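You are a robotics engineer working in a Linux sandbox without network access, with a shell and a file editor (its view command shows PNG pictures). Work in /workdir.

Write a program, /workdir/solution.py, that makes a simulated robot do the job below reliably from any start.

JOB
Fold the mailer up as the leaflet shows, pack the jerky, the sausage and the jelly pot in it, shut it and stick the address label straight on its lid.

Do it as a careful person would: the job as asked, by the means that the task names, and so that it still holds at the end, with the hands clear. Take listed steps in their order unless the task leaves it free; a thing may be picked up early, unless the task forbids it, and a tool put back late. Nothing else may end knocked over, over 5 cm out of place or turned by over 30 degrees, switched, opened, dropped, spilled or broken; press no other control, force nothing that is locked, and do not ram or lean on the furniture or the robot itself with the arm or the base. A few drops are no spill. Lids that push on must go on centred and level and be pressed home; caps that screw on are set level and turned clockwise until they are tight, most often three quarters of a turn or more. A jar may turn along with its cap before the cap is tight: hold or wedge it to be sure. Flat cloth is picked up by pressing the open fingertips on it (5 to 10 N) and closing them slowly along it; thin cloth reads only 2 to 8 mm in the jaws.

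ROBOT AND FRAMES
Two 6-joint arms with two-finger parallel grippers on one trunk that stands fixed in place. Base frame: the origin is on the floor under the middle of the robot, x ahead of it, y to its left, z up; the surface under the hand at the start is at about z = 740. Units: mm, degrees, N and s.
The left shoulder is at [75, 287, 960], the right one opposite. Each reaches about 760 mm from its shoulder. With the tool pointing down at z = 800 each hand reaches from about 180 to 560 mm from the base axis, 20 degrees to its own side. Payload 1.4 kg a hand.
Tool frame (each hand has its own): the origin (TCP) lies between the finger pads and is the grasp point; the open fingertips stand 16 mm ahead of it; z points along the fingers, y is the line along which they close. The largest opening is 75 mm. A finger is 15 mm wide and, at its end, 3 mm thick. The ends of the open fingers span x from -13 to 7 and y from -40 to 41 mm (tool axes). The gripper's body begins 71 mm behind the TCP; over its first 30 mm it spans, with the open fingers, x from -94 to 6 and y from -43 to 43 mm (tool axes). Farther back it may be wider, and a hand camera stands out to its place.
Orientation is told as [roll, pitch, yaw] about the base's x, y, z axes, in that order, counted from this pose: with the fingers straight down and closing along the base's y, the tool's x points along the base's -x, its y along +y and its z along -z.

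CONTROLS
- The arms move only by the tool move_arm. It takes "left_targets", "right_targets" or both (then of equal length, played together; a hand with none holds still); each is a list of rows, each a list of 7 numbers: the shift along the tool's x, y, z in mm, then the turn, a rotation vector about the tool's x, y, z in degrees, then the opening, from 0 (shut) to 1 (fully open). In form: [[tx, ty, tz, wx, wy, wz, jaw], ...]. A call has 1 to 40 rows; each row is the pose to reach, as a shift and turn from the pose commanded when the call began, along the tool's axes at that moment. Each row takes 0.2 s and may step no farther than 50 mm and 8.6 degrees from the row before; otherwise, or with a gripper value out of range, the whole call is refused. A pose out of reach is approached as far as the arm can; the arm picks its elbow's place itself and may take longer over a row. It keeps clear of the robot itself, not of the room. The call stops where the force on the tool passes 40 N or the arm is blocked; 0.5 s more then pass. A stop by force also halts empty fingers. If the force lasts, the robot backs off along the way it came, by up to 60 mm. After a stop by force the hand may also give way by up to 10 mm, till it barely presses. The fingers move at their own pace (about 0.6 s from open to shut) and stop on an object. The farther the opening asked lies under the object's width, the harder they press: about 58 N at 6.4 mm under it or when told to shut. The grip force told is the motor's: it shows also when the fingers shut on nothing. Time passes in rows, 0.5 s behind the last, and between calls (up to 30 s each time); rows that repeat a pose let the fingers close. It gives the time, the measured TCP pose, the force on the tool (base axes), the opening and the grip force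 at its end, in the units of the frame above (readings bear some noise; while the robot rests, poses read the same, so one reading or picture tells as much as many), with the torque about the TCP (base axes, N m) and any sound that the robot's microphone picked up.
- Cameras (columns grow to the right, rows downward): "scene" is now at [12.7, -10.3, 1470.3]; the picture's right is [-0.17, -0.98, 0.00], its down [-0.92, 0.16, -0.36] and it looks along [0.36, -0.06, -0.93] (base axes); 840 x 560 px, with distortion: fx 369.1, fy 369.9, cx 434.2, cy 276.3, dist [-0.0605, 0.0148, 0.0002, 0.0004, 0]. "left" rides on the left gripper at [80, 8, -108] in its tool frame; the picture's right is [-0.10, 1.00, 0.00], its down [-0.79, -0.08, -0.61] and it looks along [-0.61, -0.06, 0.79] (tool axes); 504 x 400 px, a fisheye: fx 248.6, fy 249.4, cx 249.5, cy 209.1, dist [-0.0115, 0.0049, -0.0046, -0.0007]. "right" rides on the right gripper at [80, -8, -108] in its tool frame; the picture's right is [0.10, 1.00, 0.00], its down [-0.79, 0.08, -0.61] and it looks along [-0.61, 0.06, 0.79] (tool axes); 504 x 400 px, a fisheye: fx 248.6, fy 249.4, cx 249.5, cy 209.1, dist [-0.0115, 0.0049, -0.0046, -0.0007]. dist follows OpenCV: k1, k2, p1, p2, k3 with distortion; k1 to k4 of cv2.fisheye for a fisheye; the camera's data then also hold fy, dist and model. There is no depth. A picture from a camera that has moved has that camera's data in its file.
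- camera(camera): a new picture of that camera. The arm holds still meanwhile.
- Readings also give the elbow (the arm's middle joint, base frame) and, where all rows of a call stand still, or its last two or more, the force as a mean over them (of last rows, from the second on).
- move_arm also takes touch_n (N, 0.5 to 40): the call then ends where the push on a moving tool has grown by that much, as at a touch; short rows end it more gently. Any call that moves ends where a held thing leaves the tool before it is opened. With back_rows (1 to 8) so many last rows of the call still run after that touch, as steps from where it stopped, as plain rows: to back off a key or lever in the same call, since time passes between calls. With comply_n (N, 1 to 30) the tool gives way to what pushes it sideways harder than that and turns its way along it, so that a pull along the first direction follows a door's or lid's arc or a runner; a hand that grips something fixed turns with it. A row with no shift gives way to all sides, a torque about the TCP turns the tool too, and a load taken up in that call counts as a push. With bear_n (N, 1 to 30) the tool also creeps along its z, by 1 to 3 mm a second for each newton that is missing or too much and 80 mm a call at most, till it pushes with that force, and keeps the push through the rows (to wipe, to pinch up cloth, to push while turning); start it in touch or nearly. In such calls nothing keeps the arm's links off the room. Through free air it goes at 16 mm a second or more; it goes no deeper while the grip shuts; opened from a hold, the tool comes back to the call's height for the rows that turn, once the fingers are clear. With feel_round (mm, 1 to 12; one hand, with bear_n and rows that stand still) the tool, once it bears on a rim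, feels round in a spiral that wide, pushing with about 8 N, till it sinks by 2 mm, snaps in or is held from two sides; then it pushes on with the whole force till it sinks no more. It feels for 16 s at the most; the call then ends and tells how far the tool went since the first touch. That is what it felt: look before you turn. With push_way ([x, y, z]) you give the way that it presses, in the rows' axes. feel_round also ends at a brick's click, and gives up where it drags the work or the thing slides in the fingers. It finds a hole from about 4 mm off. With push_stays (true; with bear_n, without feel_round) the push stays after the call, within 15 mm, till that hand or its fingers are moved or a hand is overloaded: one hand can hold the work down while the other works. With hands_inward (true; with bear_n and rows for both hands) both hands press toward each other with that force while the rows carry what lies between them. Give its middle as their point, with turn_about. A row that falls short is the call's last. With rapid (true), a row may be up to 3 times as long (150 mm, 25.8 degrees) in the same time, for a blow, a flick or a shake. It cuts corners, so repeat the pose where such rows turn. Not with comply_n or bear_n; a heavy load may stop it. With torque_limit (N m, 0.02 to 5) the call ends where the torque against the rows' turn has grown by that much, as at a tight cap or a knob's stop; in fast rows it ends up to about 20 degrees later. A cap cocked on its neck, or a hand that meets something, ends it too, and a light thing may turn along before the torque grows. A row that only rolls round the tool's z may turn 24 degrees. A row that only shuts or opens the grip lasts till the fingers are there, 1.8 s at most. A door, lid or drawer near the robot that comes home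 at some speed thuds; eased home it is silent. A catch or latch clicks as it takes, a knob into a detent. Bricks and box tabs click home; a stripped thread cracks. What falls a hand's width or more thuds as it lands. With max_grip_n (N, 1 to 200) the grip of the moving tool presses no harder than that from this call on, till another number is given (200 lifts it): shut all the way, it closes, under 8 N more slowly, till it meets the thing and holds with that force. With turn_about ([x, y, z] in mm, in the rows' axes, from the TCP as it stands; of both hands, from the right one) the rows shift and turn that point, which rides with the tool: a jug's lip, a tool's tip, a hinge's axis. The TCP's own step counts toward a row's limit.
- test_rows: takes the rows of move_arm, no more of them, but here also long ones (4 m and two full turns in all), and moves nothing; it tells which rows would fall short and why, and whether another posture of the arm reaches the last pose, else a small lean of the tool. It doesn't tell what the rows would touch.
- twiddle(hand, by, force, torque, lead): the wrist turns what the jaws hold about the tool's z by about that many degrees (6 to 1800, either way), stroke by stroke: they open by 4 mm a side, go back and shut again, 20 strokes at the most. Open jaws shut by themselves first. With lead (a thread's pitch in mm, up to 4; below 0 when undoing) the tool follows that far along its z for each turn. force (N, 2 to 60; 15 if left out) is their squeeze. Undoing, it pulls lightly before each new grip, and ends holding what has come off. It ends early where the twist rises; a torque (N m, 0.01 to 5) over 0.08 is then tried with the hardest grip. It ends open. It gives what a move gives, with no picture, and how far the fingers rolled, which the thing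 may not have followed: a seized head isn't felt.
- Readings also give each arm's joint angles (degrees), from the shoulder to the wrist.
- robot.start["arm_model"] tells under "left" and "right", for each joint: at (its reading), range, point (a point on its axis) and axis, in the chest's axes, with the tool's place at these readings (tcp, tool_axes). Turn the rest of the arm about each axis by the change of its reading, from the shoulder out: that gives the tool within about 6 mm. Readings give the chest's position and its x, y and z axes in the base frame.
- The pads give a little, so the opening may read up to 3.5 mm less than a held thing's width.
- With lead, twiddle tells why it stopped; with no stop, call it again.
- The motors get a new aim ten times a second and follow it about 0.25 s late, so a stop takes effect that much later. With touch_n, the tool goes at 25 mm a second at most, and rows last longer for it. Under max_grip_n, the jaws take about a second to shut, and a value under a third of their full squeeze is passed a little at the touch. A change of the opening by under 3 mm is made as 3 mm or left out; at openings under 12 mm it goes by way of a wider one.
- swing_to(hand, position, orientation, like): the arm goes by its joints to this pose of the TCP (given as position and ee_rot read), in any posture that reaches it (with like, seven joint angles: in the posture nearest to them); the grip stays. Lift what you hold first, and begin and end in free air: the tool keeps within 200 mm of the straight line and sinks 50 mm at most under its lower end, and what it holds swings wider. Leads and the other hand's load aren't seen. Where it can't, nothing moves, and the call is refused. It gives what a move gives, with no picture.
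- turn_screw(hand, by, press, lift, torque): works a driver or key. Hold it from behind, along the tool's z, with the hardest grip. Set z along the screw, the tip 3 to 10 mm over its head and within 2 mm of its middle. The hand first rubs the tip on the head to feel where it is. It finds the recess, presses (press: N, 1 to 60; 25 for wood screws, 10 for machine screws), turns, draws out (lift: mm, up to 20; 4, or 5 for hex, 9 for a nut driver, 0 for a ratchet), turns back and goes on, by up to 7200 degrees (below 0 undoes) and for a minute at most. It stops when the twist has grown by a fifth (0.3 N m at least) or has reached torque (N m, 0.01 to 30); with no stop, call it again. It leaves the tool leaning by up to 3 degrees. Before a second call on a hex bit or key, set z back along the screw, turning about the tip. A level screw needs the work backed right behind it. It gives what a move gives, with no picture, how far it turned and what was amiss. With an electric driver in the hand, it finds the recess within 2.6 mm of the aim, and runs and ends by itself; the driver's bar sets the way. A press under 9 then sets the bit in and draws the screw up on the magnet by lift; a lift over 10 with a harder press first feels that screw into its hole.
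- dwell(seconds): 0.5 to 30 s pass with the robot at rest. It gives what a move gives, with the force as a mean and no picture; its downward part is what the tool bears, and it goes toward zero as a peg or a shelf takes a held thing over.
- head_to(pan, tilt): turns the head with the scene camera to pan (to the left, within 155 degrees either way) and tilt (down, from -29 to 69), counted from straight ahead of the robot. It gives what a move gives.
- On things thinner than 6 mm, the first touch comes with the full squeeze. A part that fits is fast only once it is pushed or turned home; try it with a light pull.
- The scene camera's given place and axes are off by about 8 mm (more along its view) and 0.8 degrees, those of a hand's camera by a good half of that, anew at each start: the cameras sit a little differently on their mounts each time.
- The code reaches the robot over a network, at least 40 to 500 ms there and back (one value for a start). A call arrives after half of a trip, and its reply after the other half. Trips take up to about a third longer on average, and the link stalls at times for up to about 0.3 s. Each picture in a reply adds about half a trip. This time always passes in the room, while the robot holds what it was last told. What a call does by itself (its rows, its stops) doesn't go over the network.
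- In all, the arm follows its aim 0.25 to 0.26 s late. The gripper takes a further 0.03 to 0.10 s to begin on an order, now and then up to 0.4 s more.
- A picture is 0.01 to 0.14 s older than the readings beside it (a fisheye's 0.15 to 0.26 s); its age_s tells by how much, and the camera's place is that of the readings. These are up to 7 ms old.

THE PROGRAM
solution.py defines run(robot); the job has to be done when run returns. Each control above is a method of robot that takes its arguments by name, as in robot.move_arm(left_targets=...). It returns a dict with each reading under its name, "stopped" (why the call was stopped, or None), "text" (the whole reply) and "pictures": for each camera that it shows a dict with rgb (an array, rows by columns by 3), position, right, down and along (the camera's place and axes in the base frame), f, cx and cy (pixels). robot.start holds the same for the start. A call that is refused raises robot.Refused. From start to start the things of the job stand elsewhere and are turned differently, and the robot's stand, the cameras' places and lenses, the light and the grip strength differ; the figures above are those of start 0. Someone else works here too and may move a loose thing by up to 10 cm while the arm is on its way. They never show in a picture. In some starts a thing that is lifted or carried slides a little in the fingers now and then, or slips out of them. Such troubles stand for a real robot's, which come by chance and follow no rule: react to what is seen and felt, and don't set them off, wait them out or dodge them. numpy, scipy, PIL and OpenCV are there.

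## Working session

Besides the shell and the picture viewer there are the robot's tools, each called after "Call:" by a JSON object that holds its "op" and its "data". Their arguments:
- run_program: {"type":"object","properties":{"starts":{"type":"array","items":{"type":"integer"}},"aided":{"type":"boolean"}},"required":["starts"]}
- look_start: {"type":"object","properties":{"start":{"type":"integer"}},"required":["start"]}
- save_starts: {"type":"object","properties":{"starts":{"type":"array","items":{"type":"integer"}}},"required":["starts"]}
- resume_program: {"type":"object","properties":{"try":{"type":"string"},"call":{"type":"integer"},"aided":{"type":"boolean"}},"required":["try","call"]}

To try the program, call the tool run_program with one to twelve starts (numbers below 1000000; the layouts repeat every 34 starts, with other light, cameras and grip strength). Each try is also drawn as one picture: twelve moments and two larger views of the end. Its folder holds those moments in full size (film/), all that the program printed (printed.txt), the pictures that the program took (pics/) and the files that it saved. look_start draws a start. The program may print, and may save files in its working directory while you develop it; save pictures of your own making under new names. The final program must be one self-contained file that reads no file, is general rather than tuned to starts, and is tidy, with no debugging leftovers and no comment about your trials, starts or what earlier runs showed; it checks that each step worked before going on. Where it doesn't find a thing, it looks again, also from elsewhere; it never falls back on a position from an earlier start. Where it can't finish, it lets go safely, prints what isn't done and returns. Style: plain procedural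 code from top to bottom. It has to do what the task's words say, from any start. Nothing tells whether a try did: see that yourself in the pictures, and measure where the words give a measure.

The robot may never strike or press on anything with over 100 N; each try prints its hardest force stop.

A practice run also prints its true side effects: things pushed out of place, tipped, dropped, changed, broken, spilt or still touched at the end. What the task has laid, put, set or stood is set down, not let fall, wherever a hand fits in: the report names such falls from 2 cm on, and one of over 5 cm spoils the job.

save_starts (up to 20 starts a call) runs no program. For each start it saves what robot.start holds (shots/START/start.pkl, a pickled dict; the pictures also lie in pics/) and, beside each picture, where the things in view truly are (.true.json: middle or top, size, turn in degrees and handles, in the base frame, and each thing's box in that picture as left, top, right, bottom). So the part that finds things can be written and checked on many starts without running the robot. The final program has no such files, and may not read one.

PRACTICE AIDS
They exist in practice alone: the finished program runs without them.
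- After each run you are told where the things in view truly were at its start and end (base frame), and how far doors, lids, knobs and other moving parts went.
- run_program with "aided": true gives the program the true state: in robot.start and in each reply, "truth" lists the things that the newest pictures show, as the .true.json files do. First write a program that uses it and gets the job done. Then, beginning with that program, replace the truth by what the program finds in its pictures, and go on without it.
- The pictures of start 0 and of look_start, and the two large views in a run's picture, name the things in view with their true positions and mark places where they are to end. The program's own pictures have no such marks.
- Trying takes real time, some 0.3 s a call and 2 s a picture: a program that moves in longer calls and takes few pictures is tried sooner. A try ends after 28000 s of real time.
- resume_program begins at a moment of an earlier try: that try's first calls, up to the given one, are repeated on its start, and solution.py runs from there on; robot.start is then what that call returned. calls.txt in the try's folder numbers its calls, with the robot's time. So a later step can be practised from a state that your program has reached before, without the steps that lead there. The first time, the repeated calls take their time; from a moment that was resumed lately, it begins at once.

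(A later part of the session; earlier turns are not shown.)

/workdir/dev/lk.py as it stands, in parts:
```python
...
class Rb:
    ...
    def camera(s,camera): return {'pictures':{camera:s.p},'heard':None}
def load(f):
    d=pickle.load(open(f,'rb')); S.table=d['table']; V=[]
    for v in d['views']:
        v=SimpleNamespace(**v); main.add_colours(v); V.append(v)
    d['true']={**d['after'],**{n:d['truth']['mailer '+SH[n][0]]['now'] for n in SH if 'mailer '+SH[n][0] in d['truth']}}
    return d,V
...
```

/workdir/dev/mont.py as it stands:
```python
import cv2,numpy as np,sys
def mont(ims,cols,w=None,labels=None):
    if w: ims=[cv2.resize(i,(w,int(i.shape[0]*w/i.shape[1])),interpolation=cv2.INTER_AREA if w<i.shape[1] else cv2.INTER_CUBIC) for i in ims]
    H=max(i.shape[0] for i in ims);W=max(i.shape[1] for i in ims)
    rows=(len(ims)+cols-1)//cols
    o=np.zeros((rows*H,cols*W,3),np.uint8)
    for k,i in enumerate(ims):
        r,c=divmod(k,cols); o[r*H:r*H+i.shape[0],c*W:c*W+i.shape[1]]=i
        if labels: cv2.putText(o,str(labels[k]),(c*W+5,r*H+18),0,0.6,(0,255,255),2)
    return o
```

```bash
cd /workdir; for s in 3 25 19 10; do echo "##### $s"; sed -n '/== 2 /,/== 3 /p' runs/109_start$s/log.txt | sed 's/out of reach, approached as far as the arm can//' | cut -c1-170; done; sed -n 1066,1071p dev/main.py; sed -n '/== 1 /,/== 2 /p' runs/109_start3/log.txt | cut -c1-170
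```

```text
##### 3
== 2 laying out the blank call 105 t162 real 169
  114 LOOK lay_out_blan:1196 d0.000 0.1s err 4.4,-1.0,0.6 
  117 drag_blank:1180 M411,-17,1 y-17 t0 l[-280 428  1]g0 r[-146 142  6]g0
  123 LOOK lay_out_blan:1196 d0.010 0.3s err 3.3,-0.0,0.1 
  126 drag_blank:1180 M397,-17,1 y-8 t0 l[-183 220  0]g0 r[ 65 -92  5]g0 left hand :row 23 (row 23: the arm would meet the robot's body; short by 11.0 mm and 2.0 degrees)
  127 drag_blank:1181 M401,-16,1 y-7 t0 l[-240 205  58]g0 r[ 86 -77 50]g0
  132 LOOK lay_out_blan:1196 d0.003 0.1s err 1.5,-0.1,0.5 
  135 drag_blank:1180  l[-143 267  -2]g0 r[ 97 -88  4]g0 left hand :row 11 (row 11: the arm would meet the robot's body; short by 4.0 mm and 0.0 degrees)
  136 drag_blank:1181 M400,-18,1 y-8 t0 l[-209 250  57]g0 r[ 84 -106  21]g0
  141 LOOK lay_out_blan:1196 d0.003 0.1s err 3.1,-0.5,0.9 
  144 drag_blank:1180  l[-149 251  -3]g0 r[ 55 -122  1]g0 left hand :row 9 (row 9: the arm would meet the robot's body; short by 4.0 mm and 0.0 degrees)
  145 drag_blank:1181 M398,-22,1 y-8 t0 l[-212 228  53]g0 r[ 20 -153  12]g0
  150 LOOK lay_out_blan:1196 d0.001 0.1s err 1.0,0.3,0.8 
  153 drag_blank:1180 M397,-20,1 y-8 t0 l[-135 250  1]g0 r[ 30 -135  4]g0 STOP stopped in row 10 (right hand): the arm was blocked (hand on something outside); the comman
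  159 LOOK lay_out_blan:1196 d0.002 0.1s err 2.4,0.5,0.0 
  162 drag_blank:1180 M390,-25,1 y-8 t0 l[-122 253  0]g0 r[ 60 -105  4]g0
  168 LOOK lay_out_blan:1196 d0.000 0.2s err 1.7,0.1,0.9 
  171 drag_blank:1180 M389,-26,1 y-6 t0 l[-98 266  2]g0 r[ 55 -104  6]g0 STOP stopped in row 15 (left hand): the force on the tool passed its limit at 46 N (the readings 
  177 LOOK lay_out_blan:1196 d0.000 0.2s err 2.4,-0.2,0.3 
  180 drag_blank:1180 M394,-27,0 y-1 t0 l[-119 266  0]g0 r[ 90 -84  5]g0
  186 LOOK lay_out_blan:1196 d0.000 0.2s err 2.3,-0.0,0.4 
== 3 folding up the front wall call 190 t275 real 374
##### 25
== 2 laying out the blank call 87 t172 real 173
  94 LOOK lay_out_blan:1196 d0.001 0.1s err 7.5,-0.4,0.1 
  97 drag_blank:1180 M356,12,1 y-63 t0 l[-183 -96  4]g0 r[ 8 98 4]g0
  103 LOOK lay_out_blan:1196 d0.013 0.1s err 6.5,0.0,0.3 
  106 drag_blank:1180 M359,-31,0 y-14 t0 l[-60 -34  4]g0 r[167 17  4]g0
  112 LOOK lay_out_blan:1196 d0.007 0.1s err 5.5,0.3,0.3 
  115 drag_blank:1180 M388,-23,1 y-3 t0 l[-116 264  1]g0 r[101 -76  7]g0 STOP stopped in row 19 (left hand): the force on the tool passed its limit at 45 N (the readings 
  121 LOOK lay_out_blan:1196 d0.002 0.2s err 7.0,0.7,0.1 
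== 3 folding up the front wall call 125 t250 real 308
##### 19
== 2 laying out the blank call 100 t186 real 196
  107 LOOK lay_out_blan:1196 d0.000 0.1s err 0.1,-2.4,-0.7 
  110 drag_blank:1180 M361,26,1 y-61 t0 l[-310 140  3]g0 r[-13 169  4]g0
  116 LOOK lay_out_blan:1196 d0.013 0.1s err 1.4,-2.7,-0.4 
  119 drag_blank:1180 M360,-29,0 y-20 t0 l[-54 -27  4]g0 r[180 -15  4]g0
  125 LOOK lay_out_blan:1196 d0.020 0.1s err 0.4,-0.9,-0.7 
  128 drag_blank:1180 M386,-26,1 y-5 t0 l[-137 251  2]g0 r[ -16 -108  7]g0 STOP stopped in row 22 (left hand): the force on the tool passed its limit at 40 N (the reading
  134 LOOK lay_out_blan:1196 d0.006 0.2s err 0.9,-0.9,-0.4 
  137 drag_blank:1180 M392,-26,1 y0 t0 l[-100 270  2]g0 r[ 88 -88  5]g0
  143 LOOK lay_out_blan:1196 d0.012 0.2s err 0.3,-1.4,-0.1 
== 3 folding up the front wall call 147 t276 real 356
##### 10
== 2 laying out the blank call 94 t192 real 201
  101 LOOK lay_out_blan:1196 d0.000 0.1s err -4.0,-0.1,-0.3 
  104 drag_blank:1180 M437,88,0 y77 t0 l[236 239  3]g0 r[30 73 8]g0 left hand :row 21 (row 21: the arm would meet the robot's body; short by 4.0 mm and 1.0 degrees)
  105 drag_blank:1181 M430,95,1 y77 t0 l[247 287 57]g0 r[32 96 43]g0
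  110 LOOK lay_out_blan:1196 d0.000 0.7s err -3.2,0.4,0.5 
  112 drag_blank:1175  l[ 81 228  1]g0 r[-125  28  6]g0 left hand :row 7 (row 7: the arm would meet the robot's body; short by 4.0 mm and 1.0 degrees)
  113 drag_blank:1180  l[ 80 228  4]g0 r[-128  31  11]g0 STOP stopped in row 3 (left hand): the force on the tool passed its limit at 44 N (the readings are from after
  119 LOOK lay_out_blan:1196 d0.001 0.8s err -3.8,0.6,0.3 
  122 drag_blank:1180 M431,53,1 y33 t0 l[116 24  4]g0 r[-120 110  7]g0
  128 LOOK lay_out_blan:1196 d0.008 0.2s err -4.8,-0.0,-0.3 
  131 drag_blank:1180 M412,47,1 y6 t0 l[ 13 183  5]g0 r[-138 -19  6]g0
  137 LOOK lay_out_blan:1196 d0.007 0.2s err -3.6,1.5,0.1 
  140 drag_blank:1180 M404,45,1 y2 t0 l[ 81 269  4]g0 r[-85 -91  5]g0
  146 LOOK lay_out_blan:1196 d0.002 0.2s err -4.1,1.6,0.5 
  149 drag_blank:1180 M401,45,1 y2 t0 l[ 72 276  3]g0 r[-70 -95  5]g0
  155 LOOK lay_out_blan:1196 d0.002 0.2s err -4.4,1.5,0.1 
== 3 folding up the front wall call 159 t312 real 403
    choice = pick(name, lambda: free_spot(name, keep_out))
    if choice:
        R, place, spin = choice
        R = rot(Z, spin) @ R
        travel('left', holding_pose(name, place, R, 48))
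        if holds(name):
== 1 making room call 51 t82 real 82
  52 find label scene 0.76 err [ 4. -3.] -0
  53 find sausage scene 0.86 err [ 2. -3.] 0
  54 find jerky scene 0.61 err [-3.  1.] 0
  55 find jelly pot scene 0.92 err [-3. -2.] -0
  58 find sausage left 0.77 err [ 2. -2.] 0
  62 pick:1022 sausa257,82,60 y158 t0 l[-249 252  52]g36
  63 set_aside:1070 sausa293,390,64 y-97 t0 l[-319 553  54]g36
  64 set_aside:1072 sausa293,390,19 y-97 t0 l[-318 552  8]g36
  68 find sausage left 0.84 err [ 1. -1.] 0
  71 find jerky left 0.73 err [0. 0.] 0
  72 pick:1015 jerky510,207,10 y164 t0 l[-33 401 51]g74
  73 pick:1017 jerky509,232,10 y165 t0 l[-34 401 10]g74
  78 find jerky left 0.72 err [1. 0.] 0
  81 find jerky left 0.73 err [0. 0.] 0
  85 pick:1022 jerky507,233,51 y165 t1 l[-66 478 49]g52
  86 set_aside:1070 jerky563,355,56 y75 t0 l[-52 616 53]g52
  87 set_aside:1072 jerky564,355,12 y75 t0 l[-51 617  9]g52
  91 find jerky left 0.69 err [3. 4.] 0
  94 find jelly pot left 0.95 err [1. 3.] -0
  98 pick:1022 jelly479,384,58 y62 t1 l[-143 615  55]g46
  99 set_aside:1070 jelly485,442,67 y62 t0 l[-156 672  63]g46 STOP stopped in row 4 (left hand): the force on the tool passed its limit at 40 N (the readings are from aft
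  101 set_aside:1072 jelly493,450,36 y60 t3 l[-152 683  31]g46
  102 set_aside:1073 jelly493,453,19 y60 t0 l[-152 683  31]g66
  105 find jelly pot left 0.96 err [1. 6.] -0
== 2 laying out the blank call 105 t162 real 169
```

```bash
cd /workdir/dev; python lk.py 109_start3 131,140,158 t 300; grep -n "^1[2345][0-9] " ../runs/109_start3/calls.txt | sed -n 1,3p | cut -c1-200
```

```text
120:120 186.9 s dwell
121:121 187.0 s camera
122:122 188.1 s dwellTraceback (most recent call last):
  File "/workdir/dev/lk.py", line 23, in <module>
    d,V=load(glob.glob(f'/workdir/runs/{sys.argv[1]}*/look{int(c):04d}.pkl')[0])
             ~~~~~~~~~~~~~~~~~~~~~~~~~~~~~~~~~~~~~~~~~~~~~~~~~~~~~~~~~~~~~~~^^^
IndexError: list index out of range
```

```bash
cd /workdir; cat > solution.py <<'E'
def run(robot):
    print(robot.start['text'][:1500])
    robot.camera(camera='scene'); robot.camera(camera='left')
E
sed -n 96,103p runs/109_start3/calls.txt; sed -n 76,80p runs/107_start13/calls.txt
```

```text
96 150.4 s move_arm
97 153.2 s move_arm
98 154.6 s move_arm
99 156.0 s move_arm
100 156.8 s move_arm
101 158.7 s move_arm
102 159.7 s move_arm
103 161.0 s move_arm
76 132.9 s move_arm
77 134.8 s move_arm
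78 135.7 s move_arm
79 137.1 s move_arm
80 138.0 s move_arm
```

Call:
{"op": "resume_program", "data": {"try": "109_start3", "call": 101, "aided": true}}

```text
start 3: the program ran to its end; ended at 159 s after 2 calls; force stops 1, the hardest at 40 N; side effects: parcel jelly is still touched; picture: runs/110_start3/film.png
truly, at the start (base frame, mm): mailer middle [406.0, -239.0, 741.0], turned -20.0 degrees; jerky middle [511.0, 150.0, 750.0], turned 166.0 degrees; mailer inside top [408.0, -235.0, 743.0], turned -20.0 degrees; sausage middle [257.0, 82.0, 758.0], turned 158.0 degrees; jelly pot middle [482.0, 385.0, 759.0], turned 62.0 degrees; address label middle [361.0, -466.0, 815.0], turned -121.0 degrees; mailer left outer wall middle [279.0, -193.0, 741.0], turned to 0.0 degrees (shut 90.0, open 0.0); mailer left front ear middle [257.0, -286.0, 741.0], turned to -0.0 degrees (shut 90.0, open 0.0); mailer left wall top middle [243.0, -180.0, 741.0], turned to 0.0 degrees (shut 90.0, open 0.0); mailer front wall middle [374.0, -329.0, 741.0], turned to 0.0 degrees (shut 90.0, open 0.0); mailer left back ear middle [321.0, -108.0, 741.0], turned to 0.0 degrees (shut 90.0, open 0.0); mailer left inner wall middle [208.0, -168.0, 741.0], turned to 0.0 degrees (shut 90.0, open 0.0); mailer back wall middle [439.0, -149.0, 741.0], turned to -0.0 degrees (shut 90.0, open 0.0); mailer left lid wing middle [363.0, -20.0, 741.0], turned to 0.0 degrees (shut 90.0, open 0.0); mailer right outer wall middle [534.0, -285.0, 741.0], turned to 0.0 degrees (shut 90.0, open 0.0); mailer right front ear middle [492.0, -371.0, 741.0], turned to -0.0 degrees (shut 90.0, open 0.0)
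truly, at the end (base frame, mm): mailer middle [406.0, -239.0, 741.0], turned -20.0 degrees; jerky middle [564.0, 355.0, 750.0], turned 75.0 degrees; mailer inside top [408.0, -235.0, 743.0], turned -20.0 degrees; sausage middle [293.0, 390.0, 758.0], turned -97.0 degrees; jelly pot middle [493.0, 450.0, 776.0], turned 60.0 degrees; address label middle [361.0, -466.0, 815.0], turned -121.0 degrees; mailer front wall middle [374.0, -329.0, 741.0], turned to 0.0 degrees (shut 90.0, open 0.0); label feeder middle [396.0, -487.0, 777.0], turned -121.0 degrees; mailer left front ear middle [257.0, -286.0, 741.0], turned to -0.0 degrees (shut 90.0, open 0.0); mailer right front ear middle [492.0, -371.0, 741.0], turned to -0.0 degrees (shut 90.0, open 0.0); mailer left outer wall middle [279.0, -193.0, 741.0], turned to 0.0 degrees (shut 90.0, open 0.0); mailer right outer wall middle [534.0, -285.0, 741.0], turned to 0.0 degrees (shut 90.0, open 0.0); mailer left wall top middle [243.0, -180.0, 741.0], turned to 0.0 degrees (shut 90.0, open 0.0); mailer right wall top middle [569.0, -298.0, 741.0], turned to 0.0 degrees (shut 90.0, open 0.0); mailer back wall middle [439.0, -149.0, 741.0], turned to -0.0 degrees (shut 90.0, open 0.0); mailer left inner wall middle [208.0, -168.0, 741.0], turned to 0.0 degrees (shut 90.0, open 0.0)
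truly, parts that move: mailer left outer wall turns from 90 (shut) to 0 (open) degrees: 0 at the start, 0 to 0 on the way, 0 at the end; mailer left front ear turns from 90 (shut) to 0 (open) degrees: -0 at the start, -0 to -0 on the way, -0 at the end; mailer left wall top turns from 90 (shut) to 0 (open) degrees: 0 at the start, 0 to 0 on the way, 0 at the end; mailer front wall turns from 90 (shut) to 0 (open) degrees: 0 at the start, 0 to 0 on the way, 0 at the end; mailer left back ear turns from 90 (shut) to 0 (open) degrees: 0 at the start, 0 to 0 on the way, 0 at the end; mailer left inner wall turns from 90 (shut) to 0 (open) degrees: 0 at the start, 0 to 0 on the way, 0 at the end; mailer back wall turns from 90 (shut) to 0 (open) degrees: -0 at the start, -0 to -0 on the way, -0 at the end; mailer left lid wing turns from 90 (shut) to 0 (open) degrees: 0 at the start, 0 to 0 on the way, 0 at the end
time: 158.7
left_position: [492.8, 457.0, 786.9]
left_ee_rot: [1.5, 2.1, -82.0]
left_wrist_force: [-1.2, -9.6, 6.2]
left_moment: [1.85, 0.01, 0.2]
left_finger_gap: 45.6
left_gripper_force: 7.4
left_joint angles: [-13.8, 48.8, 0.0, 80.5, 49.1, 91.9, -95.8]
left_elbow: [272.0, 352.1, 1134.1]
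right_position: [349.5, -358.0, 980.5]
right_ee_rot: [-0.4, -29.8, 78.8]
right_wrist_force: [0.9, -0.6, 0.9]
right_moment: [0.03, 0.01, 0.01]
right_finger_gap: 75.1
right_gripper_force: 0.1
right_joint angles: [-19.9, 6.8, 0.0, 97.4, 80.4, 60.5, -99.8]
right_elbow: [108.0, -317.1, 1222.0]
left joints allow a turn about the tool's z of: [20.0, -220.0]
chest position: [-0.3, -0.2, 960.1]
chest axes: [[1.0, 0.0, 0.0001], [0.0, 1.0, 0.0004], [-0.0001, -0.0004, 1.0]]
head pan, tilt: [-0.1, 62.0]
stops so far: 1, the hardest at 40 N
```

```bash
cd /workdir; ls runs/110_start3/pics runs/110_start3/film; python -c "
import cv2,glob
f=sorted(glob.glob('runs/110_start3/pics/*.png'))[-2:]
a=[cv2.imread(x) for x in f]+[cv2.imread(sorted(glob.glob('runs/110_start3/film/*'))[-1])]
a=[cv2.resize(x,None,fx=560/x.shape[0],fy=560/x.shape[0]) for x in a]
cv2.imwrite('dev/a.png',cv2.hconcat(a))"
```

```text
runs/110_start3/film:
00_0s.png
01_11s.png
02_23s.png
03_42s.png
04_57s.png
05_72s.png
06_82s.png
07_96s.png
08_112s.png
09_138s.png
10_155s.png
11_159s.png

runs/110_start3/pics:
125_scene.json
125_scene.png
126_left.json
126_left.png
```

View /workdir/dev/a.png

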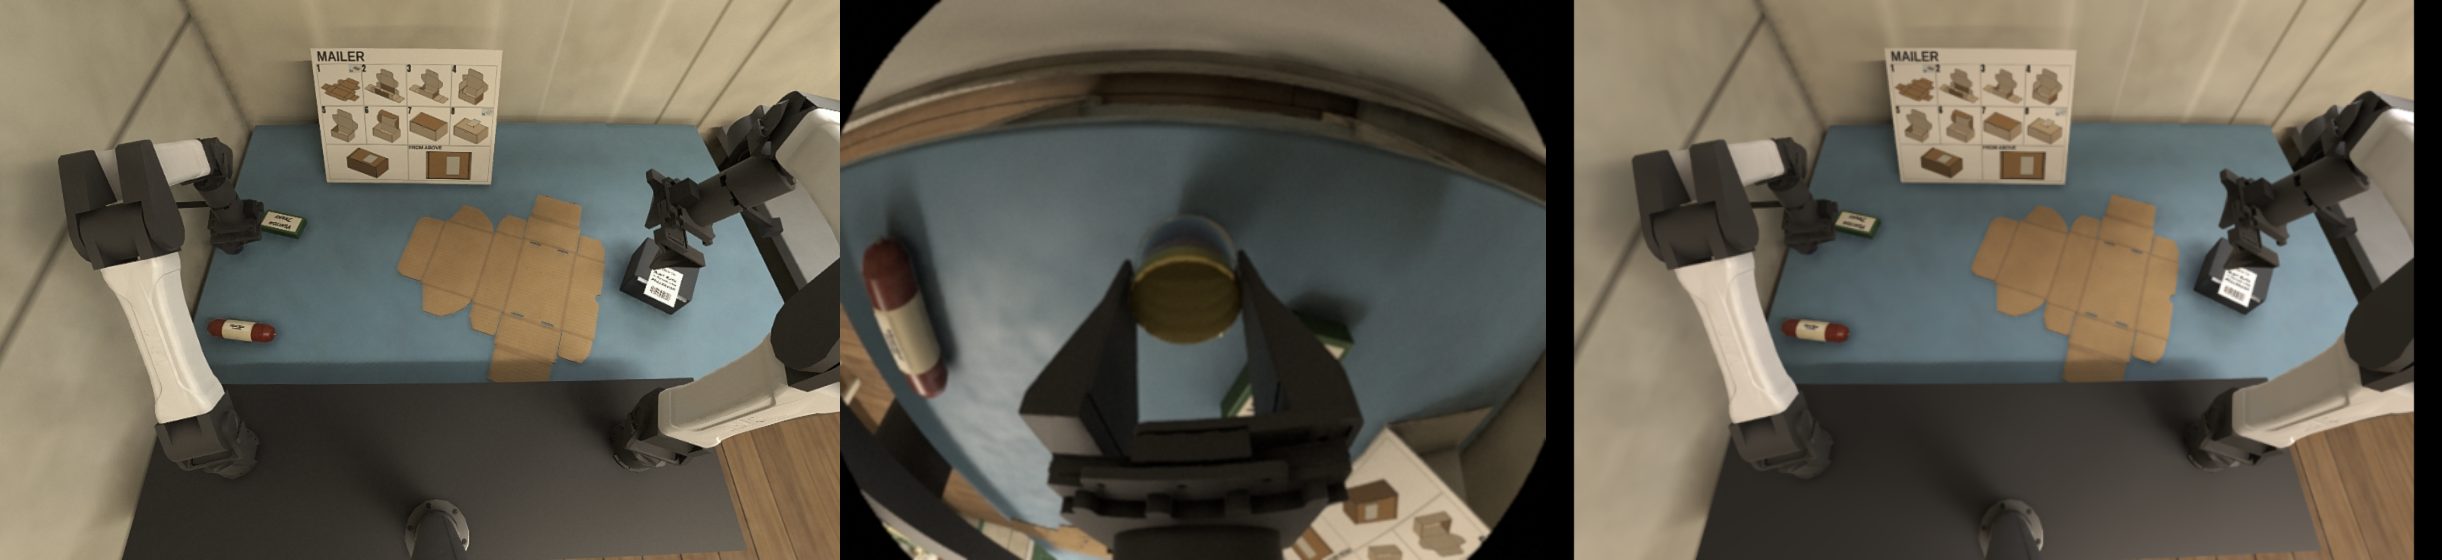

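```bash
cd /workdir/dev; python -c "
import pickle
L=pickle.load(open('layouts.pkl','rb'))
print([(s,round(d['table'].left),round(d['table'].right)) for s,d in L.items()])
import cv2,glob,numpy as np
ims=[]
for s in L:
    im=cv2.resize(cv2.imread(glob.glob(f'/workdir/shots/{s}/pics/*scene.png')[0]),(330,220)); im=(255*(im/255.)**.7).astype(np.uint8); cv2.putText(im,str(s),(5,25),0,.9,(0,0,255),2); ims.append(im)
ims+=[ims[0]*0]*2
cv2.imwrite('a.png',np.vstack([np.hstack(ims[i:i+6]) for i in range(0,36,6)]))
"
```

```text
[(0, 560, -720), (1, 505, -480), (2, 595, -605), (3, 510, -765), (4, 665, -640), (5, 592, -620), (6, 535, -600), (7, 555, -630), (8, 565, -620), (9, 685, -615), (10, 610, -685), (11, 650, -630), (12, 555, -590), (13, 560, -775), (14, 635, -495), (15, 560, -795), (16, 560, -615), (17, 655, -635), (18, 490, -704), (19, 500, -690), (20, 610, -620), (21, 570, -710), (22, 580, -600), (23, 635, -645), (24, 500, -700), (25, 475, -545), (26, 660, -575), (27, 650, -615), (28, 550, -552), (29, 655, -480), (30, 636, -625), (31, 725, -570), (32, 595, -705), (33, 655, -575)]
```

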